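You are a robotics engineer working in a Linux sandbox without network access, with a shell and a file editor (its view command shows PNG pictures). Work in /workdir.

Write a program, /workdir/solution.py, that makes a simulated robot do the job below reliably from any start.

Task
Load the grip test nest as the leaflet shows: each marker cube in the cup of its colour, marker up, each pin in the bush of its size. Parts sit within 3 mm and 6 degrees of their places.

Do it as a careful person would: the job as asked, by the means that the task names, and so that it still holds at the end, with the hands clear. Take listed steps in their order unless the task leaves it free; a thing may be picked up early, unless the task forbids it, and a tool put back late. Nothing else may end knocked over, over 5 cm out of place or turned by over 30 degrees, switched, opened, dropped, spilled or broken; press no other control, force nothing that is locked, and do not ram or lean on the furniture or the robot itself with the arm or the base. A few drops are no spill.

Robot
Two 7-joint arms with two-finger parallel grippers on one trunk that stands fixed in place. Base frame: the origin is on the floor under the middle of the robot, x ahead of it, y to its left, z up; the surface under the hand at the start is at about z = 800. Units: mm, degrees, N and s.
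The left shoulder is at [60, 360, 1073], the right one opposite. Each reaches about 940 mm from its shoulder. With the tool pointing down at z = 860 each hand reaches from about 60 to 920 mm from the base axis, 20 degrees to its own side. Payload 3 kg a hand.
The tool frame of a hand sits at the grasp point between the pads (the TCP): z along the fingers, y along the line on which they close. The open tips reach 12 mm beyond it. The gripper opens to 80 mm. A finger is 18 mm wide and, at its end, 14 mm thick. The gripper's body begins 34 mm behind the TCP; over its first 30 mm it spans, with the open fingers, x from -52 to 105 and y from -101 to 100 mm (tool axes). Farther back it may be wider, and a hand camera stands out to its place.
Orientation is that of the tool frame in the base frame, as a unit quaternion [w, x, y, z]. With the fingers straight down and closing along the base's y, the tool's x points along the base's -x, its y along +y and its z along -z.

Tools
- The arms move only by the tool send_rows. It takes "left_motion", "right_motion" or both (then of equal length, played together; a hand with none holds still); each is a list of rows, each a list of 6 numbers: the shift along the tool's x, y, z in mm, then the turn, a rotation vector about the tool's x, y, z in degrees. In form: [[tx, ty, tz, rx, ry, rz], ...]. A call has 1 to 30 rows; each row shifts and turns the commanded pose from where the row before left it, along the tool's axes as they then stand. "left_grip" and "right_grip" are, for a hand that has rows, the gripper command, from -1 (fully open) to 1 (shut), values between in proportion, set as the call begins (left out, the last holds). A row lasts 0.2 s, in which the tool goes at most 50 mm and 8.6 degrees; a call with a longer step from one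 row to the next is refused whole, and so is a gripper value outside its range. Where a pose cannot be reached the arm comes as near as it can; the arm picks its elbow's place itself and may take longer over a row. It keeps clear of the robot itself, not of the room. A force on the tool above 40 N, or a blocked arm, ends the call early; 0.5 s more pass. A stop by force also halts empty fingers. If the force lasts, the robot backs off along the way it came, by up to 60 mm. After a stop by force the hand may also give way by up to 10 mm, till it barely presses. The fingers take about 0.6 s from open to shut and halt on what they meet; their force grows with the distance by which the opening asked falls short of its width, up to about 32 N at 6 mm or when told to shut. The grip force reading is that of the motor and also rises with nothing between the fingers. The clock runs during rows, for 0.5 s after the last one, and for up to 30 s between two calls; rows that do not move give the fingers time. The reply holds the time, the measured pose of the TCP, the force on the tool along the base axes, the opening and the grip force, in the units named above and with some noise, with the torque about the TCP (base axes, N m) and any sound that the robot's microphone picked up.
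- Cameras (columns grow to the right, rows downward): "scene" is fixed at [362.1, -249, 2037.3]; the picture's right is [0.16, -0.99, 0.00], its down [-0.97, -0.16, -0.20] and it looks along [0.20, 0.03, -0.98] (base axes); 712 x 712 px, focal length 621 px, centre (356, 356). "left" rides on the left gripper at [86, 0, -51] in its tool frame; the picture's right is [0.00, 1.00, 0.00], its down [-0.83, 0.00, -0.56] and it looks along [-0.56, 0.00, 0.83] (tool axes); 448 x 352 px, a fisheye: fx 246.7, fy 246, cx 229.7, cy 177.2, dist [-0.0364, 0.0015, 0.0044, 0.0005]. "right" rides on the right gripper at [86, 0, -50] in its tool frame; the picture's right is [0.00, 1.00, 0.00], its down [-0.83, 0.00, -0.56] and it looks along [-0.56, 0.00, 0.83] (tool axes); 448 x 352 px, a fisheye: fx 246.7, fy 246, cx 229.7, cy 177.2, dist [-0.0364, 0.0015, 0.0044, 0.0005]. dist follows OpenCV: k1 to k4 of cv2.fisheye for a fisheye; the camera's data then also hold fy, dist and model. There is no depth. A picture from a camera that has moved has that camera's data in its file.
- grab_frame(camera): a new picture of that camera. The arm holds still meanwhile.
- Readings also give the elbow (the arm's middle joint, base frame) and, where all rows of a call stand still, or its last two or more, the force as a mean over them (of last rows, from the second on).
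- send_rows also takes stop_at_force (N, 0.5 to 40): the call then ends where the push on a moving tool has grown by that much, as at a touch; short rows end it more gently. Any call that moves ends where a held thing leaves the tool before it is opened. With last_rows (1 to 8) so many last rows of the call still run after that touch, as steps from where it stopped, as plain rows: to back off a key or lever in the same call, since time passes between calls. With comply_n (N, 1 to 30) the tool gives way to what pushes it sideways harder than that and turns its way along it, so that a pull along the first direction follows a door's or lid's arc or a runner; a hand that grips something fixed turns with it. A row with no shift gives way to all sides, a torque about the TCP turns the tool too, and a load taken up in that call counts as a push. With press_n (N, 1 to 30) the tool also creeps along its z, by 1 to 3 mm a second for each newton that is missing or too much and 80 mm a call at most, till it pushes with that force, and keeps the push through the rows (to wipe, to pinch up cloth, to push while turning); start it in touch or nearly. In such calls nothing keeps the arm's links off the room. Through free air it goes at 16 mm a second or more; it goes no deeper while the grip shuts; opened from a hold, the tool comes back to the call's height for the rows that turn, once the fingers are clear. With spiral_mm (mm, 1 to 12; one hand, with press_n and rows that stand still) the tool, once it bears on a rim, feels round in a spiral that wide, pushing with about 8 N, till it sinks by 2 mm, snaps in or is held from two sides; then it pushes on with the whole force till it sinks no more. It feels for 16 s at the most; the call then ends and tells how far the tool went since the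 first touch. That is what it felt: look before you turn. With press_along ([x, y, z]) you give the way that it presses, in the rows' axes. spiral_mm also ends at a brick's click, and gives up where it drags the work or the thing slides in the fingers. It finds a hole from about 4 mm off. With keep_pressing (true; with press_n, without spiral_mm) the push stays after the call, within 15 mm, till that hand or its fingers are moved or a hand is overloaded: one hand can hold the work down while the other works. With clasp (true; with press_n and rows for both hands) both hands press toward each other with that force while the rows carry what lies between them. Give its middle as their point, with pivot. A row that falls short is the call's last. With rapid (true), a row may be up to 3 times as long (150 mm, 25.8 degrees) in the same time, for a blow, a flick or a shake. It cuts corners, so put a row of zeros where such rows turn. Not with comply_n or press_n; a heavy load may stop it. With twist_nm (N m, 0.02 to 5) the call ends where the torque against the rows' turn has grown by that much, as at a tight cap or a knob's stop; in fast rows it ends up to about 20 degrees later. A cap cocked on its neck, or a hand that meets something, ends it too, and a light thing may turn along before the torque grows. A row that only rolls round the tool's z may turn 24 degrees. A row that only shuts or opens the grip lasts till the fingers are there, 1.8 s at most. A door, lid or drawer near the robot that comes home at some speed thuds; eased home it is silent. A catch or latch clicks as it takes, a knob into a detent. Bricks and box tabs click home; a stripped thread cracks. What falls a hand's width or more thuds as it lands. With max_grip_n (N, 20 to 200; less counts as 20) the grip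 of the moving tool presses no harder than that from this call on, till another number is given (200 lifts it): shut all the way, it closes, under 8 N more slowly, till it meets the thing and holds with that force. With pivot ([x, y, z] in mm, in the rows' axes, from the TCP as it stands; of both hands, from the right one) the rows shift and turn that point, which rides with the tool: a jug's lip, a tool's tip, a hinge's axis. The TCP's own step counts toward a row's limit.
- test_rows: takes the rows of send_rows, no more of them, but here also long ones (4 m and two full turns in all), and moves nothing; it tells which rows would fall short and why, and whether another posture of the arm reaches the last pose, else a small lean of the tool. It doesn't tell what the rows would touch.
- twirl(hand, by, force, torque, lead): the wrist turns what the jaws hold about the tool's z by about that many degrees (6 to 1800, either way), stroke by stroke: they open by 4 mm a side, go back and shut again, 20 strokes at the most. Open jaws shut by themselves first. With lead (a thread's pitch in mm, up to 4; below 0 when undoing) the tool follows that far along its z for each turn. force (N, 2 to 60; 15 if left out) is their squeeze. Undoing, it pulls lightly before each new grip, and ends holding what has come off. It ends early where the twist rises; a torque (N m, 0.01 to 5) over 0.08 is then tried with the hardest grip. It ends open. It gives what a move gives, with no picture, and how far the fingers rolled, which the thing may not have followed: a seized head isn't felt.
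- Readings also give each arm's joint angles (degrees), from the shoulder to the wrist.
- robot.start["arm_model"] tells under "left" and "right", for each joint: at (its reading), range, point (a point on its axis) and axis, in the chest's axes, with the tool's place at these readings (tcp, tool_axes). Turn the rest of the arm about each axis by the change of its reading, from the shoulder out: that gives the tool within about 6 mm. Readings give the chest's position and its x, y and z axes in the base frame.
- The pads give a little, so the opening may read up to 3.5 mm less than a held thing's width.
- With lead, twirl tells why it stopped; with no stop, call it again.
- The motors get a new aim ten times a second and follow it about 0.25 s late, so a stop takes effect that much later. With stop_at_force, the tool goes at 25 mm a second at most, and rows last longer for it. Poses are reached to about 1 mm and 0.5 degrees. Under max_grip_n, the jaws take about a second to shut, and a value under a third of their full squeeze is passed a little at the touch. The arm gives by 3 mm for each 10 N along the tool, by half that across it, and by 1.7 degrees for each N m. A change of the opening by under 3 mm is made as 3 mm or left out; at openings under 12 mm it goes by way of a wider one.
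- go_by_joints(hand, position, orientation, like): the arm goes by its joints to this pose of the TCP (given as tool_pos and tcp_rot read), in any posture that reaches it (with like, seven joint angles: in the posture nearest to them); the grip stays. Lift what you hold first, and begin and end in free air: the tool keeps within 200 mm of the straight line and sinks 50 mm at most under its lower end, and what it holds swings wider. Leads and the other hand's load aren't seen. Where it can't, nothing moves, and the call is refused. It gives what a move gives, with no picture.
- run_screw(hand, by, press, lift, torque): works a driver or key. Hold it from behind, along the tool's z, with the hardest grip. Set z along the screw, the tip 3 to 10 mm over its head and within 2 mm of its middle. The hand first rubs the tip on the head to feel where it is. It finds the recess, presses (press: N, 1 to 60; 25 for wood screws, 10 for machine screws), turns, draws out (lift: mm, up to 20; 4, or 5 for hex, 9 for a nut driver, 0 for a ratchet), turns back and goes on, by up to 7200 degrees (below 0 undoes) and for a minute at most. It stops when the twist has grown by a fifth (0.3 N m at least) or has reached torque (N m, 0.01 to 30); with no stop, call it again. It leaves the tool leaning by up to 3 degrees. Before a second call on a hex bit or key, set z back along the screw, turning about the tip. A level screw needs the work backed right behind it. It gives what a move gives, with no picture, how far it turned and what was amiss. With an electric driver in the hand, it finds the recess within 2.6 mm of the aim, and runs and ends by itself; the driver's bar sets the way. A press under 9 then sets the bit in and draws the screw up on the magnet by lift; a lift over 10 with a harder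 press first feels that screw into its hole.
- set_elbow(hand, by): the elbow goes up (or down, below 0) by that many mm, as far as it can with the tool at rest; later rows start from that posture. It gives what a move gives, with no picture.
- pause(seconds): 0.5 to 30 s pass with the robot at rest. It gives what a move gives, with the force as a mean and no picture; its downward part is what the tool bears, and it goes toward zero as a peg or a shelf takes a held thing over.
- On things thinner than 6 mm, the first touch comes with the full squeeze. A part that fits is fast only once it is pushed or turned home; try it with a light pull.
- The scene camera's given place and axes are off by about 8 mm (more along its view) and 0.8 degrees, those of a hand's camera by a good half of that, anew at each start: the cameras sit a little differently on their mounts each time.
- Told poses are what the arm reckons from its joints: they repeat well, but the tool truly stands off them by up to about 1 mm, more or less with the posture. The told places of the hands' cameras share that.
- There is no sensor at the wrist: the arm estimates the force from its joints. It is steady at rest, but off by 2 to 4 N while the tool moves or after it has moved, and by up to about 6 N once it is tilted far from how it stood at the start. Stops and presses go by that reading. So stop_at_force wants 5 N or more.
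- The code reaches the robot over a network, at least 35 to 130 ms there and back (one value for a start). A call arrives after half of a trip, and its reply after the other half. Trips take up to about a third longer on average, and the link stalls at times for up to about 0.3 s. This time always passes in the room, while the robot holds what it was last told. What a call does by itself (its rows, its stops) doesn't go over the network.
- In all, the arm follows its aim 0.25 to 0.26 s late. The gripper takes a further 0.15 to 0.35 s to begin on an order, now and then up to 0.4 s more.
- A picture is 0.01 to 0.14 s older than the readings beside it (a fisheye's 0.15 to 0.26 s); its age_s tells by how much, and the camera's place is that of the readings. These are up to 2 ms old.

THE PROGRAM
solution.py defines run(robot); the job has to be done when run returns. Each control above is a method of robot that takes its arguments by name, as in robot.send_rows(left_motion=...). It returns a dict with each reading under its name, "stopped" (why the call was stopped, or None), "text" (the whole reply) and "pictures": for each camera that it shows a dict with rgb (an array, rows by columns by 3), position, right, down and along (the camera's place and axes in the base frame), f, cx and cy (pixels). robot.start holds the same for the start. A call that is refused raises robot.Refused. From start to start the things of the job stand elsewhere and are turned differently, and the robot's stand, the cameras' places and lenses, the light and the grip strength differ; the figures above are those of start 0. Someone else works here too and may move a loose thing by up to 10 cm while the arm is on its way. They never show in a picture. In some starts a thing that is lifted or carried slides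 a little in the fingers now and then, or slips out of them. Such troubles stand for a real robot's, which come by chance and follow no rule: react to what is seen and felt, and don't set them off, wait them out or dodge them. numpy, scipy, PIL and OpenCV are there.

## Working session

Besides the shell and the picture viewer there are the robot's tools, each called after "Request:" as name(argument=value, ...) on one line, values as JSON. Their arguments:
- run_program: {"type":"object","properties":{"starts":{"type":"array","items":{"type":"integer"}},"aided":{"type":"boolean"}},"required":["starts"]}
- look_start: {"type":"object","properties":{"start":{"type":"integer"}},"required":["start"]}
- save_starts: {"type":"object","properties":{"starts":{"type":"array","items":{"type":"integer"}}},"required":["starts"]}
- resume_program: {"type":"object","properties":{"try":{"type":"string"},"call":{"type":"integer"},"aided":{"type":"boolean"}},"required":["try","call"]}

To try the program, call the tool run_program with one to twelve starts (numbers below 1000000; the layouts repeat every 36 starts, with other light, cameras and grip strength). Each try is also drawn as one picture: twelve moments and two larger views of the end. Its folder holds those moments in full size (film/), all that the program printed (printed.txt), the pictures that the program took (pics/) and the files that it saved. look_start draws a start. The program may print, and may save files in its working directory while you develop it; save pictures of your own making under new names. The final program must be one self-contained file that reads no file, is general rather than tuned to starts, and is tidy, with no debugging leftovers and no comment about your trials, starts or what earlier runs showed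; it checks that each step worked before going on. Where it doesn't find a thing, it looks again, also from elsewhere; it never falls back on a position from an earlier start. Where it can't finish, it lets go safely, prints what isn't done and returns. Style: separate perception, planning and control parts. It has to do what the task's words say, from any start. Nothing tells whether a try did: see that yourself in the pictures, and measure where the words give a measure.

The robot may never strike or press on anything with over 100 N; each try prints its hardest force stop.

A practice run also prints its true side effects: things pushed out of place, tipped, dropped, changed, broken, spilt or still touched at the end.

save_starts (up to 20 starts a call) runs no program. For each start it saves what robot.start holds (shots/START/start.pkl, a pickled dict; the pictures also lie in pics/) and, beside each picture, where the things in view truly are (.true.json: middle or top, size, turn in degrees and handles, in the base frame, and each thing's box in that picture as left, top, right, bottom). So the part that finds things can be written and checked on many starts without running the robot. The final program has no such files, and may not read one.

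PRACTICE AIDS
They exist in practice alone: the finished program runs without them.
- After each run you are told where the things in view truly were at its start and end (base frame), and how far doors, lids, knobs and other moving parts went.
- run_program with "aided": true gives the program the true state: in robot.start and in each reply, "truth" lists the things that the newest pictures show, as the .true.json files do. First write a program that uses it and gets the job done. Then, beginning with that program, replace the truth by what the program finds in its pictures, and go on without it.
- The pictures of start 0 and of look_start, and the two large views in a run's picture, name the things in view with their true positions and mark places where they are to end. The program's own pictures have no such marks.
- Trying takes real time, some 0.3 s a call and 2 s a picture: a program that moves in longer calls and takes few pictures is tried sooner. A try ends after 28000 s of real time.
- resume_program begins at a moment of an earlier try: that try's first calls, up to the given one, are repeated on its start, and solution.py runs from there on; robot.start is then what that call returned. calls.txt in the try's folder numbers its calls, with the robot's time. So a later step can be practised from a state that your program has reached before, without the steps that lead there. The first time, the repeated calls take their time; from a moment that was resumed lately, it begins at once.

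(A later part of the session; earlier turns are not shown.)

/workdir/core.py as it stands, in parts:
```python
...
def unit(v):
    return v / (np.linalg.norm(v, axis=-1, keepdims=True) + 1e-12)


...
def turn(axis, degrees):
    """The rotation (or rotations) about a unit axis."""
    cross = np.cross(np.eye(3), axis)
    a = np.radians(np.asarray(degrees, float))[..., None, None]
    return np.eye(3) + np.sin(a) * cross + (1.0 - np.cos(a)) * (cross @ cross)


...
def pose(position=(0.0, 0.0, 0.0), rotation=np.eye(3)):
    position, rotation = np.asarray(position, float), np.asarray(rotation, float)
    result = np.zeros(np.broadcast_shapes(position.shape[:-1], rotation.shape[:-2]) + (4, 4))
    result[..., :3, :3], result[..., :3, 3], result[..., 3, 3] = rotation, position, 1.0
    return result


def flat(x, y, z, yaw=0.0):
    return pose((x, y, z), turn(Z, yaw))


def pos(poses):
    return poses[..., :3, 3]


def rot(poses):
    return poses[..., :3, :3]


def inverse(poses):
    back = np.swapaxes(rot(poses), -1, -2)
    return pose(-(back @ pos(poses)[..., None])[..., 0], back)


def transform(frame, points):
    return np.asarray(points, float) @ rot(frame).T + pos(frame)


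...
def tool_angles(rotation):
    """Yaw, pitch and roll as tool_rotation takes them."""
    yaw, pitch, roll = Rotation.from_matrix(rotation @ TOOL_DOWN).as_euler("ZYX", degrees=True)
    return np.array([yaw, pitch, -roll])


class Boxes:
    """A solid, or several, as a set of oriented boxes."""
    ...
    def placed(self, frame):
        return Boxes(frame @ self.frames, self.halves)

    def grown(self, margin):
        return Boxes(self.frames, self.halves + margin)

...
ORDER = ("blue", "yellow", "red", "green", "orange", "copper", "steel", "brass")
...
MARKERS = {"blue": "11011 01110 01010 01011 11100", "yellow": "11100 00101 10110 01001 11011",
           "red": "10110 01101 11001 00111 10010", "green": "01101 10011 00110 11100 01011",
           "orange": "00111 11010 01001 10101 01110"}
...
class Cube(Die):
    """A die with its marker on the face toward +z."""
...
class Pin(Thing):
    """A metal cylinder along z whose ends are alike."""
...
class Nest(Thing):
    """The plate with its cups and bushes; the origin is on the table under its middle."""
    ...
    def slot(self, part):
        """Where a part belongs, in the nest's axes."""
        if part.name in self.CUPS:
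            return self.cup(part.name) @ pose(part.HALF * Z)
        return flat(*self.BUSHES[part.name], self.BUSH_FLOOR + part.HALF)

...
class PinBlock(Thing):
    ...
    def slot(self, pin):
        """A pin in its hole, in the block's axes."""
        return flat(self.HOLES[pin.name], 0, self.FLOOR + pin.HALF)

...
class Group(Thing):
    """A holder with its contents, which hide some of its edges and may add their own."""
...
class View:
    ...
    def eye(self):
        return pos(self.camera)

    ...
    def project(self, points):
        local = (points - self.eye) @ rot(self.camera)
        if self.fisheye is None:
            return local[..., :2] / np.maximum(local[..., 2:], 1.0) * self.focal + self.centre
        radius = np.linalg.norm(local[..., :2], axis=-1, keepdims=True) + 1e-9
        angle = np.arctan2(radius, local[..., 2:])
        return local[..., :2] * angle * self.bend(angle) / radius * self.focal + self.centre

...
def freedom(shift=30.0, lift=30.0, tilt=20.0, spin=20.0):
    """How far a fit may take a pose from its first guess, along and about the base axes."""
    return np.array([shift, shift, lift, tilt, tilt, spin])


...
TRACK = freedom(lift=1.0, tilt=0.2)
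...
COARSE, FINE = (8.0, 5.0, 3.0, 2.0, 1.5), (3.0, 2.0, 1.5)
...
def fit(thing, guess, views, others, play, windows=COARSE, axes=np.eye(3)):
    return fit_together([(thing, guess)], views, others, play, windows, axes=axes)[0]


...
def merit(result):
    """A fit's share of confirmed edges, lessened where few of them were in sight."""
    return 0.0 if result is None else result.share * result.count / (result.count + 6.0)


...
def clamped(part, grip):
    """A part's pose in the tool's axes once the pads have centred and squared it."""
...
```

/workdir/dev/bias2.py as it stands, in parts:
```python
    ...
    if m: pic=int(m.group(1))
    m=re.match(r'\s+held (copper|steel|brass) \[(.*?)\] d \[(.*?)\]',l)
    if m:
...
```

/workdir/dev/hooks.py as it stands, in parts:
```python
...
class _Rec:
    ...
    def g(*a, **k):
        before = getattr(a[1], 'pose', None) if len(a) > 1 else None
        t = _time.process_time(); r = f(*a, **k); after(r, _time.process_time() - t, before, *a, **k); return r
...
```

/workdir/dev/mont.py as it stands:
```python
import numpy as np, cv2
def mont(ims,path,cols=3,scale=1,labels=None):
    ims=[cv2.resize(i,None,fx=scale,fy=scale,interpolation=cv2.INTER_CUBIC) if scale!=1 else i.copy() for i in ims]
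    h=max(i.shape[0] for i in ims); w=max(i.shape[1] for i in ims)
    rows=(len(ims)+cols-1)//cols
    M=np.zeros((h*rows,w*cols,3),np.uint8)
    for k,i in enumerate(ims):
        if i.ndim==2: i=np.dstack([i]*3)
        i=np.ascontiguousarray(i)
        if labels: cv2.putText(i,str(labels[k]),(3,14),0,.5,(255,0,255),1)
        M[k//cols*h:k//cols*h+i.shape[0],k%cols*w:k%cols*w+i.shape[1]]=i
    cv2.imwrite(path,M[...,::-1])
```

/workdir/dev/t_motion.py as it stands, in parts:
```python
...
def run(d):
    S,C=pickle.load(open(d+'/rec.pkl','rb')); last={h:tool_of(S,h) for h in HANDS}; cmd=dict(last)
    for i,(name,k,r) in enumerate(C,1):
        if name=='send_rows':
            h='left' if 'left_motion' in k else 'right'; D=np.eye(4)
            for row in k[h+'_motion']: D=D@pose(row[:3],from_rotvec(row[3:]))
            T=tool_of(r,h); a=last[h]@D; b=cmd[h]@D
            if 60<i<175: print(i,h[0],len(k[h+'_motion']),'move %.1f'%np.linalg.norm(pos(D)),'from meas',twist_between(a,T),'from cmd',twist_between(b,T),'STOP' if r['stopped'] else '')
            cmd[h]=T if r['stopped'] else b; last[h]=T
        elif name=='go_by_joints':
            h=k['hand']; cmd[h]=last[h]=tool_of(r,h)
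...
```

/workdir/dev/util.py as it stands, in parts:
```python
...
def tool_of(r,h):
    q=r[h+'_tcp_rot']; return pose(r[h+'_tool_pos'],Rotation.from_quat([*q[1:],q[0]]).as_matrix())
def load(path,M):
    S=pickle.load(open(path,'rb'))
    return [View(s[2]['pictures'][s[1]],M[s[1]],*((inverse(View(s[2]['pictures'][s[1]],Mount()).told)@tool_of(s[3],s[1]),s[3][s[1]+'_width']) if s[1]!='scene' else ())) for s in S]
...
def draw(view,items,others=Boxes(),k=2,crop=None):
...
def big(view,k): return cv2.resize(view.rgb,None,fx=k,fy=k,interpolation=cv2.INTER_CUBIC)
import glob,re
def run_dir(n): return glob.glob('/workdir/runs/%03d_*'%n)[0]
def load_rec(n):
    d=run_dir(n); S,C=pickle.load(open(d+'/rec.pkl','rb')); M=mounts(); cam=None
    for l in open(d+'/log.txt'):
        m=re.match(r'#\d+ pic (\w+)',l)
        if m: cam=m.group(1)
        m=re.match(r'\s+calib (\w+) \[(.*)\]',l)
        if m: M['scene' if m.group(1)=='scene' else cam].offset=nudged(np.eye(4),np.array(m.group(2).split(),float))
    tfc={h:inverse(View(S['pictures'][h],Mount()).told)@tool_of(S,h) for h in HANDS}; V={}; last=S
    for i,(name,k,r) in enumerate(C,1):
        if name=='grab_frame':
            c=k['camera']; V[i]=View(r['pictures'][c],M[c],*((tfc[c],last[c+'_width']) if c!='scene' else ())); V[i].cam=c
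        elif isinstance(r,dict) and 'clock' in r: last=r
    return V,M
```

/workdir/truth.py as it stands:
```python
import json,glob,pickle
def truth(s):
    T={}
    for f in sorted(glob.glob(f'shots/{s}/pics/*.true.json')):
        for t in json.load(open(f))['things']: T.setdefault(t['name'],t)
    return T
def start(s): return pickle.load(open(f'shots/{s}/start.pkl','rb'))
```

```bash
cd /workdir && f() { sed -e 's/q \[[^]]*\]//' | awk '{$1=$1};1' | cut -c1-170; }; awk '/PLAN copper/{p=1} p' runs/007_start5/log.txt | grep -v 'sight \(bench\|rack\)' | f | grep -v "^#.* pic \(left\|right\)" | head -120
```

```text
PLAN copper left seat=True cost 3.6 0.1s
#149 241s l 16 [735.2, 284.5, 920.0] [ 19.2 -21.9 -0.2] w 33.1 F [0.9, 1.1, -2.0] ['left_grip']
sight pin block 1 [754.08 326.55 800.45] y-115.2 t0.1 m0.61 n130 d [-0.66 1.54 0.45 0.05 -0.07 0.38] 0.1s
sight copper 1 [738.46 289.77 835.99] y-115.2 t0.0 m0.75 n36 d [ 2.3 1.25 -0.41 -0.05 0.1 0. ] 0.0s
#151 242s l 5 [738.5, 290.2, 878.2] [ 19.7 -22.3 -0.2] w 33.1 F [1.2, 0.0, -1.6]
#152 244s l 3 [738.7, 289.8, 878.0] [ 19.9 -22.2 0.3] w 33.1 F [1.3, 0.6, -1.8]
#153 246s l 10 [738.6, 289.7, 849.9] [ 19.9 -21.7 0.3] w 33.1 F [1.7, 1.1, 0.2] ['stop_at_force']
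#154 248s l 6 [738.6, 289.7, 850.2] [ 19.8 -21.8 -0.3] w 20.5 F [2.1, 2.3, 0.7] ['left_grip']
#155 250s l 5 [738.6, 289.6, 885.7] [ 19.6 -21.7 -0.3] w 20.5 F [0.4, 0.3, -3.1]
#157 254s l 18 [759.7, -131.1, 942.9] [-37.5 -21.7 0.2] w 20.5 F [0.3, 1.3, -1.1]
held copper [ 4.32 0.77 15.34] d [-0.93 0.77 2.45 -0.04 0.36 0.02] m0.82 n27 0.2s
sight nest 1 [ 665.25 -202.77 802.37] y-82.8 t0.2 m0.88 n145 d [-0.34 1.63 1.73 0.07 -0.19 -0.21] 0.1s
#159 257s l 6 [757.7, -130.6, 885.9] [-37.7 -21.9 0.4] w 20.5 F [0.6, 1.2, -1.5]
#160 258s l 3 [757.8, -129.8, 885.5] [-37.7 -21.9 0.4] w 20.5 F [0.7, 1.5, -1.5]
held copper [ 4.4 0.82 15.41] d [ 0.08 0.05 0.07 0.02 0. -0.01] m0.82 n27 0.2s
sight nest 1 [ 665.37 -202.97 801.99] y-82.8 t0.2 m0.79 n115 d [ 0.12 -0.19 -0.38 -0.05 -0.02 0.05] 0.1s
#162 260s l 3 [757.6, -129.7, 884.3] [-38. -21.8 -0.4] w 20.5 F [1.6, 1.0, -1.6]
#163 261s l 3 [757.6, -129.8, 883.5] [-37.7 -21.9 0.4] w 20.5 F [1.4, 1.3, -1.9]
#164 263s l 12 [758.2, -130.4, 874.3] [-37.7 -21.9 0.4] w 20.5 F [0.7, 1.0, 0.1] ['stop_at_force'] stopped in row 7 (left hand): the force on the tool changed
#165 268s l 3 [760.8, -132.8, 852.2] [-37.7 -22.4 0.5] w 20.5 F [-0.5, 0.7, 0.2] ['press_n', 'spiral_mm', 'press_along'] stopped in row 3 (left hand): it sank and bears a
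the left tool went since the first touch: [2.6, -2.0, -21.9]
chest position: [0.0, 0.1, 1073.1]
chest axes: [[1.0, 0.0, 0.0], [0.0, 1.0, 0.0], [0.0, 0.0, 1.0]]
stopped in row 3 (left hand): it sank and bears again, or is held from two sides; the commanded pose is now the measured one
#166 270s l 4 [760.8, -132.8, 852.3] [-37.7 -22.5 0.5] w 32.8 F [0.2, 1.0, 0.3] ['left_grip']
#167 272s l 7 [762.2, -132.0, 917.0] [-37.7 -22.5 0.5] w 32.8 F [0.4, 2.0, -1.3]
sight nest 1 [ 663.2 -204.04 802.2 ] y-82.4 t0.4 m0.85 n119 d [-2.17 -1.07 0.21 0.06 0.15 0.38] 0.1s
sight copper 1 [ 762.18 -134.49 837.01] y-172.4 t0.4 m0.82 n38 d [ 5.15 -3.46 -2.69 -0.35 -0.62 0.01] 0.0s
CHECK copper lost
#170 277s l 23 [319.4, 619.8, 1121.1] [29.8 0. -0. ] w 32.8 F [0.4, -0.7, -1.3]
#171 278s l 0 [319.7, 619.8, 1120.2] [29.8 -0. -0.1] w 32.8 F [0.3, -0.6, -0.9] ['hand', 'position', 'orientation', 'like']
#172 pic scene
sight nest 1 [ 663.49 -206.25 800. ] y-82.1 t0.0 m0.84 n201 d [ 0.29 -2.22 -2.2 -0.06 -0.35 0.25] 0.1s
sight pin block 1 [754.31 324.85 800. ] y-115.9 t0.0 m0.93 n141 d [ 0.23 -1.7 -0.45 -0.05 0.07 -0.73] 0.1s
#174 283s r 18 [729.5, -104.2, 958.0] [-41.9 0. -0. ] w 50.4 F [-0.1, -0.7, 0.5]
#177 286s r 11 [721.1, -146.5, 958.0] [18.1 0. 0.1] w 50.4 F [2.7, -1.4, 1.2]
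#180 289s r 11 [752.5, -175.1, 957.6] [77.7 -0.1 -0.3] w 50.4 F [0.6, 0.6, -0.6]
DISCOVER copper [ 761.84 -133.48 818. ] True [ 757.56 -132.67 837.59] y-169.6 t0.2 7.7s
#183 302s r 18 [320.3, -620.1, 1118.5] [-29.9 0. -0.1] w 50.4 F [2.7, 0.3, 0.4]
#184 303s r 0 [319.5, -619.9, 1120.3] [-29.9 0. -0. ] w 50.4 F [1.6, -0.3, 0.5] ['hand', 'position', 'orientation', 'like']
#185 pic scene
sight nest 1 [ 663.52 -206.24 800. ] y-82.2 t0.0 m0.89 n192 d [ 0.32 -2.2 -2.2 -0.06 -0.35 0.23] 0.1s
sight pin block 1 [754.37 324.7 800. ] y-116.0 t0.0 m0.92 n140 d [ 0.29 -1.85 -0.45 -0.05 0.07 -0.79] 0.0s
PLAN steel left seat=False cost 10.4 0.4s
#187 308s l 16 [755.7, 327.2, 920.4] [20. 0.1 -0.1] w 24.5 F [-0.6, 0.6, 0.5] ['left_grip']
sight pin block 1 [754.12 326.25 800.54] y-115.5 t0.2 m0.75 n116 d [ 0.03 -0.31 0.09 0.07 -0.1 -0.3 ] 0.0s
sight steel 1 [754.51 326.27 835.9 ] y-115.5 t0.1 m0.64 n31 d [ 0.51 0.1 -0.64 -0.17 0.11 0. ] 0.0s
#189 310s l 5 [754.5, 326.6, 878.9] [19.6 0.1 0.5] w 24.5 F [0.7, 2.0, 0.3]
#190 311s l 3 [754.9, 326.9, 877.9] [19.6 -0. -0.1] w 24.5 F [0.6, 1.9, 0.3]
#191 314s l 10 [754.0, 326.2, 849.7] [19.6 -0. -0.1] w 24.5 F [0.7, -0.1, 0.3] ['stop_at_force']
#192 316s l 6 [754.2, 325.1, 849.9] [19.6 -0. -0.1] w 12.2 F [0.7, 0.1, 0.1] ['left_grip']
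#193 317s l 5 [753.9, 325.6, 886.0] [19.6 -0. -0.1] w 0.0 F [1.0, 0.3, 0.1] stopped in row 5 (left hand): the held thing left the tool;
SETBACK it slipped out of the fingers
#195 321s l 17 [320.2, 620.1, 1118.9] [30.1 0.1 0.2] w 0.0 F [1.0, -0.5, -0.3]
#196 pic scene
sight nest 1 [ 663.52 -206.24 800. ] y-82.2 t0.0 m0.89 n191 d [ 0.32 -2.2 -2.2 -0.06 -0.35 0.23] 0.1s
sight pin block 1 [753.88 324.49 800. ] y-115.8 t0.0 m0.90 n100 d [-0.24 -1.76 -0.54 -0.12 0.17 -0.34] 0.0s
#198 326s l 15 [743.3, 375.6, 957.0] [-62.1 0.3 0.2] w 0.0 F [-0.1, 0.9, -1.3]
#201 329s l 11 [721.6, 340.4, 957.6] [-1.5 -0.3 0.1] w 0.0 F [1.2, 0.6, -0.5]
#204 332s l 11 [741.9, 302.2, 957.6] [58.2 0.2 -0.1] w 0.0 F [0.9, 0.2, 0.3]
DISCOVER steel [764.43 338.86 818. ] False 6.8s
#207 346s l 30 [270.3, 244.5, 1084.1] [-158.1 0.4 0. ] w 0.0 F [0.7, 0.2, -0.2]
#208 350s l 20 [-25.2, 208.6, 1164.0] [67.6 -0.2 -0. ] w 0.0 F [1.0, 0.8, -0.1]
#211 353s l 11 [156.5, 234.7, 1164.6] [127.3 -0.3 0. ] w 0.0 F [-0.1, 0.3, 0.8]
#214 356s l 11 [225.6, 402.4, 1165.2] [-172.7 0.2 -0.4] w 0.0 F [0.7, 0.3, 0.4]
DISCOVER steel [ 45.28 379.27 818. ] False 6.2s
#217 366s l 12 [85.2, 203.5, 1164.3] [125.2 -0.1 0.2] w 0.0 F [0.1, 0.7, -0.5]
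#220 369s l 11 [163.8, 368.7, 1164.0] [-175. 0.1 -0.1] w 0.0 F [0.9, 1.8, 0.1]
#223 372s l 11 [57.8, 518.8, 1166.3] [-115.3 0. 0.3] w 0.0 F [0.7, 0.4, 0.5]
DISCOVER steel [-19.14 352.99 818. ] False 6.1s
#226 384s l 23 [319.6, 621.3, 1119.3] [30.3 0.3 0.2] w 0.0 F [-0.8, 0.8, 0.4]
#227 385s l 0 [319.6, 619.6, 1120.2] [30.1 0.1 -0.3] w 0.0 F [1.6, -0.2, 0.7] ['hand', 'position', 'orientation', 'like']
#229 389s r 15 [234.8, -653.0, 964.3] [-119.9 15.2 -0. ] w 50.4 F [2.1, -0.1, 0.2]
#232 392s r 11 [229.1, -653.3, 963.6] [-60.1 15. 0.2] w 50.4 F [1.4, -0.5, 0.4]
#235 396s r 11 [226.4, -657.9, 963.9] [ 0.1 14.9 0.2] w 50.4 F [2.0, -1.2, 0.4]
DISCOVER steel [ 231.79 -657.57 818. ] False 6.7s
#238 405s r 8 [320.4, -620.5, 1120.1] [-30. -0.1 -0.1] w 50.4 F [2.1, -0.4, -0.5]
#240 409s l 16 [734.8, 361.9, 959.0] [-62.9 -0.3 -0.2] w 0.0 F [0.5, 0.0, -0.3]
#243 412s l 11 [711.8, 328.5, 958.1] [-3. -0.1 -0. ] w 0.0 F [0.7, 1.8, -0.2]
#246 415s l 11 [731.0, 289.5, 957.8] [57.3 -0.1 -0.4] w 0.0 F [-0.2, -0.2, 0.8]
DISCOVER steel [753.9 325.6 818. ] False 6.2s
#249 425s l 15 [319.2, 620.3, 1117.9] [29.9 0.1 0.3] w 0.0 F [0.8, -1.1, -0.7]
#250 426s l 0 [320.1, 619.7, 1119.9] [29.8 0.2 -0.3] w 0.0 F [0.6, -0.8, 0.4] ['hand', 'position', 'orientation', 'like']
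#251 pic scene
sight nest 1 [ 663.5 -206.26 800. ] y-82.1 t0.0 m0.90 n192 d [ 0.3 -2.22 -2.2 -0.06 -0.35 0.24] 0.1s
sight pin block 1 [753.97 324.8 800. ] y-115.8 t0.0 m0.92 n82 d [-0.15 -1.45 -0.54 -0.12 0.17 -0.29] 0.1s
PLAN brass left seat=False cost 10.3 0.4s
#253 431s l 16 [774.1, 364.8, 923.8] [ 4.7 -0.2 -0.2] w 29.2 F [0.2, 0.5, 0.5] ['left_grip']
sight pin block 1 [753.69 326.14 800.63] y-115.3 t0.1 m0.66 n73 d [-0.42 -0.1 0.09 -0.13 0.07 0.21] 0.6s
sight brass 1 [773.23 364.15 835.85] y-115.3 t0.0 m0.80 n37 d [ 1.67 0.02 -0.81 -0.01 0.1 0. ] 0.0s
#255 433s l 5 [773.0, 364.3, 877.6] [4.7 0.1 0.3] w 29.2 F [0.8, 0.9, 0.6]
#256 435s l 3 [773.0, 364.3, 877.7] [ 4.7 0.2 -0.1] w 29.2 F [1.1, 0.8, 0.2]
#257 437s l 10 [773.1, 364.3, 849.7] [ 4.7 0.2 -0.1] w 29.2 F [1.3, 0.9, 0.9] ['stop_at_force']
#258 439s l 6 [773.2, 364.3, 849.8] [ 4.7 0.2 -0.1] w 16.6 F [1.4, 0.8, 1.0] ['left_grip']
#259 441s l 5 [772.9, 363.7, 885.8] [ 4.7 0.2 -0.1] w 16.6 F [0.6, 0.7, -1.9]
#261 445s l 16 [559.7, 40.1, 871.5] [-40. -0.2 0.3] w 16.6 F [-0.5, 0.0, -0.2]
held brass [-0.21 0.34 13.75] d [-0.04 0.34 -0.1 -0.04 0. -0. ] m0.58 n31 0.2s
#263 447s l 4 [559.5, 40.7, 850.7] [-40. 0.2 0.1] w 16.6 F [-0.8, 0.5, -0.3]
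#264 448s l 3 [560.2, 39.3, 850.8] [-40. 0.2 0.1] w 16.6 F [-0.5, 0.5, -0.1]
#265 450s l 6 [560.5, 39.5, 843.7] [-40. 0.2 0.1] w 16.6 F [-0.5, 0.4, 1.2] ['stop_at_force'] stopped in row 6 (left hand): the force on the tool changed
#266 452s l 4 [560.5, 39.5, 843.7] [-40. 0.2 0.1] w 28.4 F [-0.3, 0.2, 1.4] ['left_grip']
#267 454s l 7 [559.9, 39.0, 908.6] [-40. 0.5 -0.3] w 28.4 F [0.8, 0.1, 0.9]
PLAN brass right seat=True cost 0.0 0.3s
#269 458s l 18 [320.6, 621.7, 1118.9] [30.2 0.3 0.2] w 28.4 F [0.4, -0.1, -0.1]
#271 463s r 19 [558.6, 40.6, 919.5] [35.2 0.2 0.2] w 29.5 F [1.1, -0.7, 0.9] ['right_grip']
sight brass 1 [558.32 38.26 830.15] y-160.0 t0.0 m0.79 n55 d [-1.68 -1.74 0.15 0.01 -0.05 0. ] 0.0s
#273 465s r 6 [558.9, 38.6, 872.6] [34.9 -0.1 0. ] w 29.5 F [0.6, -0.3, 0.6]
#274 466s r 3 [558.9, 38.3, 871.5] [34.9 0. -0. ] w 29.5 F [1.1, -0.3, 0.4]
#275 469s r 10 [558.8, 37.6, 844.6] [34.9 0. -0. ] w 29.5 F [0.7, -0.9, 0.4] ['stop_at_force']
#276 471s r 6 [558.7, 37.6, 844.6] [34.9 0. -0. ] w 16.6 F [0.6, -0.5, 0.2] ['right_grip']
#277 472s r 5 [557.8, 37.9, 880.9] [34.9 0. -0. ] w 16.6 F [0.3, -0.5, -1.7]
#279 476s r 16 [774.7, -250.1, 942.3] [ 7.6 0.2 -0.5] w 16.6 F [1.5, -0.6, -0.4]
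held brass [-1.78 -0.24 13.94] d [-1.79 -0.24 -0.51 -0.18 2.46 -0. ] m0.75 n32 0.2s
sight nest 1 [ 663.9 -205.56 800.43] y-82.2 t0.2 m0.92 n117 d [ 0.7 -1.52 -1.77 0.01 -0.21 0.22] 0.1s
#281 478s r 6 [771.3, -251.1, 881.3] [ 7.7 -2.3 0.2] w 16.6 F [-0.1, -0.6, 0.6]
held brass [-1.66 -0.3 14.11] d [ 0.11 -0.06 0.16 -0.02 0. 0. ] m0.79 n34 0.2s
sight nest 1 [ 663.61 -205.39 800.61] y-82.2 t0.1 m0.78 n73 d [-0.29 0.17 0.18 -0.01 -0.02 -0.01] 0.1s
#283 480s r 3 [770.9, -251.0, 880.7] [ 7.6 -2.3 0.2] w 16.6 F [-0.1, -0.6, 0.7]
#284 483s r 12 [771.5, -250.2, 853.1] [ 8. -2.2 0. ] w 16.6 F [0.4, 0.8, -0.6] ['stop_at_force'] stopped in row 12 (right hand): the force on the tool change
#285 485s r 4 [771.0, -251.6, 852.2] [ 8. -2.2 0. ] w 28.4 F [1.4, -1.3, -2.2] ['right_grip']
```

```bash
cd /workdir && f() { sed -e 's/q \[[^]]*\]//' | awk '{$1=$1};1' | cut -c1-170; }; awk '/^#285/{p=1} p' runs/007_start5/log.txt | grep -v 'sight \(bench\|rack\)' | f | grep -v "^#.* pic \(left\|right\)" | head -70; cat > /tmp/a.py <<'E'
import sys; sys.path.insert(0,'/workdir/dev')
from util import *
import glob
def L(n,s):
    import util
    util.run_dir=lambda n: '/workdir/runs/%03d_start%d'%(n,s)
    return util.load_rec(n)
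V,M=L(7,5)
ims=[big(V[i],1) for i in (190-2,199,202,205,254,263-1)]
cv2.imwrite('/workdir/v/a.png',np.vstack([np.hstack(ims[:3]),np.hstack(ims[3:])])[:,:,::-1])
E
python /tmp/a.py
```

```text
#285 485s r 4 [771.0, -251.6, 852.2] [ 8. -2.2 0. ] w 28.4 F [1.4, -1.3, -2.2] ['right_grip']
#286 487s r 7 [770.7, -251.4, 917.7] [ 8. -2.2 0. ] w 28.4 F [2.0, -0.7, 1.3]
sight nest 1 [ 663.56 -204.54 800.76] y-82.0 t0.4 m0.85 n85 d [-0.05 0.85 0.15 0.03 0.25 0.14] 0.1s
sight brass 1 [ 776.39 -249.59 836.47] y173.0 t2.4 m0.80 n39 d [ 2.81 0.22 -1.49 0.23 -2.75 0. ] 0.0s
CHECK brass lost
#289 491s r 17 [319.1, -618.1, 1120.6] [-30.1 0. -0. ] w 28.4 F [0.5, -0.6, 1.4]
#290 492s r 0 [320.1, -620.1, 1119.8] [-30.1 -0. 0.1] w 28.4 F [0.3, -0.9, 1.0] ['hand', 'position', 'orientation', 'like']
#291 pic scene
sight nest 1 [ 663.24 -205.59 800. ] y-82.1 t0.0 m0.85 n182 d [-0.31 -1.05 -0.76 -0.09 -0.38 -0.07] 0.1s
sight pin block 1 [760.41 325.67 800. ] y-115.3 t0.0 m0.74 n68 d [ 6.72 -0.47 -0.63 0.01 0.1 0.02] 0.0s
#293 497s r 17 [753.6, -215.4, 958.6] [-51.1 0. -0.1] w 28.4 F [1.6, -0.5, 0.1]
#296 500s r 11 [739.2, -257.3, 958.0] [ 8.4 -0. -0.1] w 28.4 F [3.7, 0.0, -0.9]
#299 503s r 11 [765.7, -290.0, 958.1] [68.5 0.3 -0.1] w 28.4 F [2.3, 0.6, -0.1]
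DISCOVER brass [ 781.29 -250.48 818. ] True [ 774.02 -250.24 837.11] y-24.1 t0.1 6.7s
#302 514s r 16 [623.9, -186.9, 979.9] [-25.4 -0.2 -0.2] w 28.4 F [2.4, -0.2, 0.8]
#305 518s r 14 [639.8, -239.6, 980.2] [54.8 0. -0. ] w 28.4 F [2.6, -0.8, 1.6]
sight nest 2 [ 663.65 -205.4 799.53] y-82.0 t0.3 m0.84 n246 d [ 0.1 -0.86 -1.23 -0.22 -0.13 -0. ] 0.2s
sight blue 2 [ 638.29 -207.98 860.98] y-37.1 t0.6 m0.87 n130 d [ 0.09 0.33 -0.05 0.21 -0.29 -0.04] 0.2s
CHECK blue [0.97 0.87]
sight nest 2 [ 663.67 -205.39 799.53] y-82.0 t0.3 m0.84 n245 d [ 0.01 0.02 -0. 0.02 -0. -0. ] 0.2s
sight yellow 2 [ 690.57 -139.79 844.35] y-51.7 t0.2 m0.91 n154 d [ 0.18 0.87 -0.4 0.63 0.05 0.25] 0.2s
CHECK yellow [0.19 0.48]
sight nest 2 [ 663.67 -205.38 799.52] y-82.0 t0.3 m0.85 n245 d [ 0. 0. -0. 0.01 -0.01 -0. ] 0.2s
sight red 2 [ 707.41 -260.05 844.52] y-81.9 t0.4 m0.93 n143 d [ 0.44 -0.02 -0.31 0.13 -0.43 0.32] 0.2s
CHECK red [0.77 0.69]
sight nest 2 [ 663.65 -205.39 799.55] y-82.0 t0.3 m0.85 n245 d [-0.02 -0.01 0.02 -0.03 0.01 0. ] 0.2s
sight green 2 [ 569.15 -157.21 831.11] y-67.2 t0.1 m0.92 n130 d [-0.38 0.36 0.17 -0.01 -0.37 -0.02] 0.2s
CHECK green [0.66 0.39]
sight nest 2 [ 663.67 -205.39 799.55] y-82.0 t0.3 m0.84 n249 d [ 0.02 -0. -0. 0.02 0. -0.01] 0.2s
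sight orange 2 [ 585.55 -277.88 831.15] y-111.9 t0.5 m0.93 n142 d [-0.35 0.08 -0.33 -0.2 0.56 0.47] 0.2s
CHECK orange [1.05 0.25]
sight nest 2 [ 663.66 -205.39 799.56] y-82.0 t0.3 m0.85 n250 d [-0.01 0.01 0.02 0.01 0.02 0.01] 0.2s
sight copper 2 [ 759.8 -130.64 835.27] y-169.3 t1.7 m0.87 n64 d [ 2.28 2.7 0.37 0.72 -1.37 0. ] 0.1s
CHECK copper lost
sight nest 2 [ 663.65 -205.39 799.54] y-82.0 t0.3 m0.77 n262 d [-0. -0. -0.03 0.01 -0.02 0. ] 0.2s
sight brass 2 [ 774.95 -250.82 836.87] y-24.1 t1.9 m0.86 n79 d [ 0.92 0.16 0.58 0.21 -1.62 0.01] 0.1s
CHECK brass [1.41 2.13]
#308 524s r 15 [317.5, -618.6, 1119.0] [-30.1 0.1 -0.1] w 28.4 F [2.4, -1.0, -0.7]
#309 525s r 0 [320.0, -619.7, 1120.3] [-30.1 0.1 0. ] w 28.4 F [1.8, -0.8, 0.9] ['hand', 'position', 'orientation', 'like']
```

View /workdir/v/a.png

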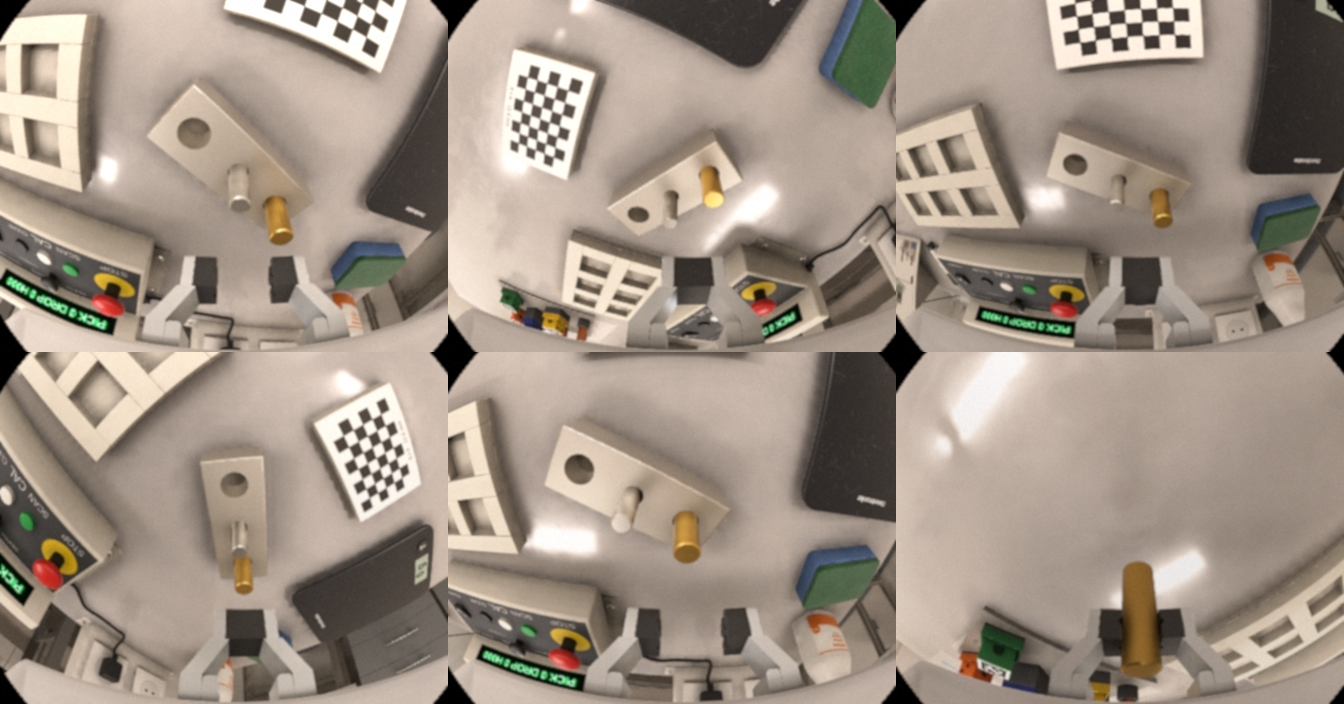

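```bash
cd /workdir && python - <<'E'
s=open('dev/util.py').read()
s=s.replace("def run_dir(n): return glob.glob('/workdir/runs/%03d_*'%n)[0]","def run_dir(n): return '/workdir/runs/%03d_start%d'%n if isinstance(n,tuple) else glob.glob('/workdir/runs/%03d_*'%n)[0]")
s+='''
def calls(n): return pickle.load(open(run_dir(n)+'/rec.pkl','rb'))[1]
def loglines(n): return open(run_dir(n)+'/log.txt').read().split('\\n')
def nums(s): return np.array(re.findall(r'-?\\d+\\.?\\d*',s),float)
'''
open('dev/util.py','w').write(s)
E
cat > dev/t_pin.py <<'E'
from util import *
for n in [(7,30),(7,16),(7,31),(7,5)]:
    V,M=load_rec(n); C=calls(n); L=loglines(n); cur=0; rest=None
    for j,l in enumerate(L):
        m=re.match(r'#(\d+)',l)
        if m: cur=int(m.group(1))
        m=re.match(r'\s+sight (copper|steel|brass) 1 \[(.*?)\]',l)
        if m: name=m.group(1); rest=nums(m.group(2))
        if m is None and re.match(r'#\d+ .* 6 .*_grip',l) and rest is not None:
            h='left' if 'left_motion' in C[cur-1][1] else 'right'; T=tool_of(C[cur-1][2],h); pin=Pin(name)
            p=rest.copy(); p[2]=836 if p[2]>833 else 830; grip=clamped(pin,inverse(T)@pose(p))
        m=re.match(r'\s+sight nest 1 \[(.*?)\] y(\S+)',l)
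        if m and re.match(r'\s+held (copper|steel|brass)',L[j-1]):
            nxt=next(i for i in range(cur,len(C)) if C[i][0]=='grab_frame' or 'stop_at_force' in C[i][1])
            if C[nxt][0]=='grab_frame': continue
            v=V[cur]; N=Nest(); N.filled=set(ORDER[:ORDER.index(name)]); n0=flat(*nums(m.group(1))[:2],800,float(m.group(2)))
            cont=[(Cube(k) if k in MARKERS else Pin(k)) for k in N.filled]
            T1=tool_of(C[nxt][2],h); T2=tool_of(C[nxt+1][2],h); sp='spiral_mm' in C[nxt+1][1]
            print(n,name,h,'pitch %.0f'%tool_angles(rot(T1))[1],'SPIRAL' if sp else 'direct','z',pos(T1)[2],pos(T2)[2])
            down=unit(-rot(v.tool)[2]*(1,0,1)); ax=rot(v.tool)@np.c_[np.cross(Y,down),Y,down]
            for lab,pl,npl in (('tight',[2,1,.05,.3,.03,.3],freedom(lift=.1,tilt=.05)),('free',[3,1,3,.3,.03,.3],TRACK)):
                f=fit(pin,v.tool@grip,[v],Boxes(),np.array(pl),(5.,)+FINE,ax); g=inverse(v.tool)@f.pose
                hand=v.hand; v.hand=hand+pin.solid.grown(1).placed(f.pose)
                fn=fit(Group(N,[(c,N.slot(c)) for c in cont],False),n0,[v],Boxes(),npl,FINE); v.hand=hand
                fj=fit(Group(N,[(c,N.slot(c)) for c in cont],True),n0,[v],pin.solid.grown(1).placed(f.pose),npl,FINE)
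                out=[]
                for q in (fn,fj):
                    seat=q.pose@N.slot(pin)
                    for T in (T1,T2):
                        P=T@g; tip=pos(P)-30*rot(P)[:,2]*np.sign(P[2,2]); e=tip-transform(seat,-30*Z); out.append((turn(Z,-tool_angles(rot(T))[0])@e))
                print('   ',lab,'d',(pos(f.pose)-pos(v.tool@grip))@ax,'m%.2f'%merit(f),'nest z%.1f n%.0f'%(pos(fn.pose)[2],fn.count),'touch',out[0],'end',out[1],'| with cubes z%.1f n%.0f'%(pos(fj.pose)[2],fj.count),out[2][:2],out[3][:2])
E
cd dev && python t_pin.py
```

```text
(7, 30) steel right pitch -12 direct z 850.6 850.6
    tight d [ 1.9   1.08 -0.01] m0.60 nest z800.1 n88 touch [-1.82  0.26 -0.22] end [-1.82  0.26 -0.22] | with cubes z800.4 n160 [-1.69 -0.02] [-1.69 -0.02]
    free d [ 3.12  1.03 -0.92] m0.74 nest z800.3 n88 touch [-2.99  0.2   0.63] end [-2.99  0.2   0.63] | with cubes z800.8 n155 [-2.7  -0.09] [-2.7  -0.09]
(7, 30) brass right pitch -13 SPIRAL z 870.0 851.5
    tight d [ 0.66  1.22 -0.03] m0.68 nest z800.0 n67 touch [ 1.23  0.52 18.54] end [2.19 5.28 0.04] | with cubes z800.1 n105 [0.72 0.54] [1.67 5.3 ]
    free d [ 2.08  1.13 -0.91] m0.76 nest z800.4 n67 touch [-0.15  0.44 19.52] end [0.81 5.21 1.02] | with cubes z801.0 n144 [0.06 0.48] [1.03 5.25]
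(7, 16) copper right pitch -12 SPIRAL z 871.4 852.6
    tight d [-1.13  0.14 -0.02] m0.73 nest z800.0 n73 touch [ 0.38 -0.25 18.67] end [-2.35  0.14 -0.13] | with cubes z800.6 n117 [ 0.18 -0.44] [-2.54 -0.06]
    free d [ 0.52  0.13 -0.91] m0.78 nest z800.4 n76 touch [-1.16 -0.22 19.52] end [-3.89  0.16  0.71] | with cubes z801.5 n133 [-0.75 -0.27] [-3.48  0.12]
(7, 16) steel right pitch -2 SPIRAL z 870.2 850.5
    tight d [ 0.05  0.12 -0.01] m0.68 nest z800.0 n102 touch [ 1.48  0.25 19.83] end [1.83 3.83 0.14] | with cubes z800.5 n210 [1.15 0.26] [1.5  3.84]
    free d [ 1.19  0.15 -0.76] m0.74 nest z800.0 n101 touch [ 0.34  0.23 20.73] end [0.69 3.81 1.03] | with cubes z801.3 n248 [0.58 0.07] [0.94 3.65]
(7, 16) brass right pitch -0 direct z 852.7 852.2
    tight d [-0.34 -0.1  -0.  ] m0.67 nest z800.1 n81 touch [0.34 1.07 0.45] end [-0.39  0.61 -0.05] | with cubes z800.1 n187 [-0.49  1.  ] [-1.21  0.54]
    free d [ 0.39 -0.11 -0.45] m0.72 nest z800.4 n81 touch [-0.38  1.02  0.97] end [-1.1   0.56  0.47] | with cubes z801.2 n211 [-0.46  1.02] [-1.18  0.56]
(7, 31) copper right pitch -1 SPIRAL z 870.8 851.3
    tight d [ 0.52  1.   -0.  ] m0.63 nest z800.1 n105 touch [ 0.7   0.38 19.43] end [ 0.53  2.22 -0.08] | with cubes z800.4 n161 [ 0.88 -0.13] [0.71 1.7 ]
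    free d [ 1.88  0.69 -1.04] m0.69 nest z800.4 n102 touch [-0.54  0.05 20.3 ] end [-0.72  1.89  0.78] | with cubes z801.0 n154 [-0.2  -0.38] [-0.37  1.45]
(7, 31) steel right pitch -30 direct z 859.0 859.1
    tight d [ 0.43  1.07 -0.01] m0.57 nest z800.0 n35 touch [-0.99  0.28  0.34] end [-1.01  0.16  0.44] | with cubes z800.3 n65 [-0.55  0.01] [-0.58 -0.11]
    free d [0.15 1.1  0.91] m0.52 nest z800.4 n38 touch [-0.31  0.05 -1.12] end [-0.34 -0.07 -1.02] | with cubes z800.8 n76 [0.15 0.13] [0.13 0.01]
(7, 31) brass right pitch 0 direct z 853.1 853.1
    tight d [ 0.73  0.92 -0.  ] m0.68 nest z800.0 n65 touch [0.42 0.48 0.39] end [0.42 0.48 0.39] | with cubes z800.0 n173 [0.53 0.34] [0.53 0.34]
    free d [ 0.82  0.93 -0.07] m0.70 nest z800.3 n65 touch [0.36 0.48 0.54] end [0.36 0.48 0.54] | with cubes z800.0 n172 [0.47 0.47] [0.47 0.47]
(7, 5) copper left pitch -22 SPIRAL z 874.3 852.2
    tight d [2.04 0.62 0.  ] m0.83 nest z800.3 n98 touch [-4.74 -0.03 21.52] end [-0.89 -0.41 -0.6 ] | with cubes z800.3 n99 [-4.76 -0.03] [-0.91 -0.41]
    free d [-0.59  0.77  1.52] m0.82 nest z802.0 n112 touch [-0.52 -0.18 18.91] end [ 3.33 -0.56 -3.18] | with cubes z801.4 n103 [-1.03 -0.12] [ 2.82 -0.51]
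(7, 5) brass right pitch -2 direct z 853.1 852.2
    tight d [-1.09 -0.31 -0.02] m0.66 nest z800.1 n55 touch [1.05 0.42 0.35] end [ 0.36 -0.9  -0.55] | with cubes z800.3 n129 [1.22 0.29] [ 0.53 -1.03]
    free d [ 0.3 -0.3 -1. ] m0.85 nest z800.6 n55 touch [-0.23  0.63  1.07] end [-0.92 -0.69  0.17] | with cubes z800.6 n135 [0.08 0.53] [-0.61 -0.78]
```

```bash
cd /workdir && cat > dev/t_pin2.py <<'E'
from util import *
ims=[]
for n in [(7,30),(7,16),(7,5)]:
    V,M=load_rec(n); L=loglines(n); cur=0; last={}
    for j,l in enumerate(L):
        m=re.match(r'#(\d+)',l)
        if m: cur=int(m.group(1))
        m=re.match(r'\s+held (copper|steel|brass) \[(.*?)\]',l)
        if m and 'sight nest' in L[j+1]: last[m.group(1)]=(cur,nums(m.group(2)))
    for name,(c,p) in last.items():
        v=V[c]; pin=Pin(name); g=v.tool@pose(p); g[:3,:3]=np.eye(3)
        f=fit(pin,g,[v],Boxes(),freedom(3,3,0.3),FINE)
        k=4; a=big(v,k); b=draw(v,[(pin,f.pose)],k=k); c0=(v.project(pos(f.pose))*k).astype(int)
        y0=min(c0[1]-400,a.shape[0]-720); ims.append(np.hstack([a[y0:y0+720,c0[0]-110:c0[0]+110],b[y0:y0+720,c0[0]-110:c0[0]+110]]))
ims=ims[:6]
cv2.imwrite('/workdir/v/a.png',np.vstack([np.hstack(ims[:3]),np.hstack(ims[3:])])[:,:,::-1])
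E
cd dev && python t_pin2.py
```

```text
(no output)
```

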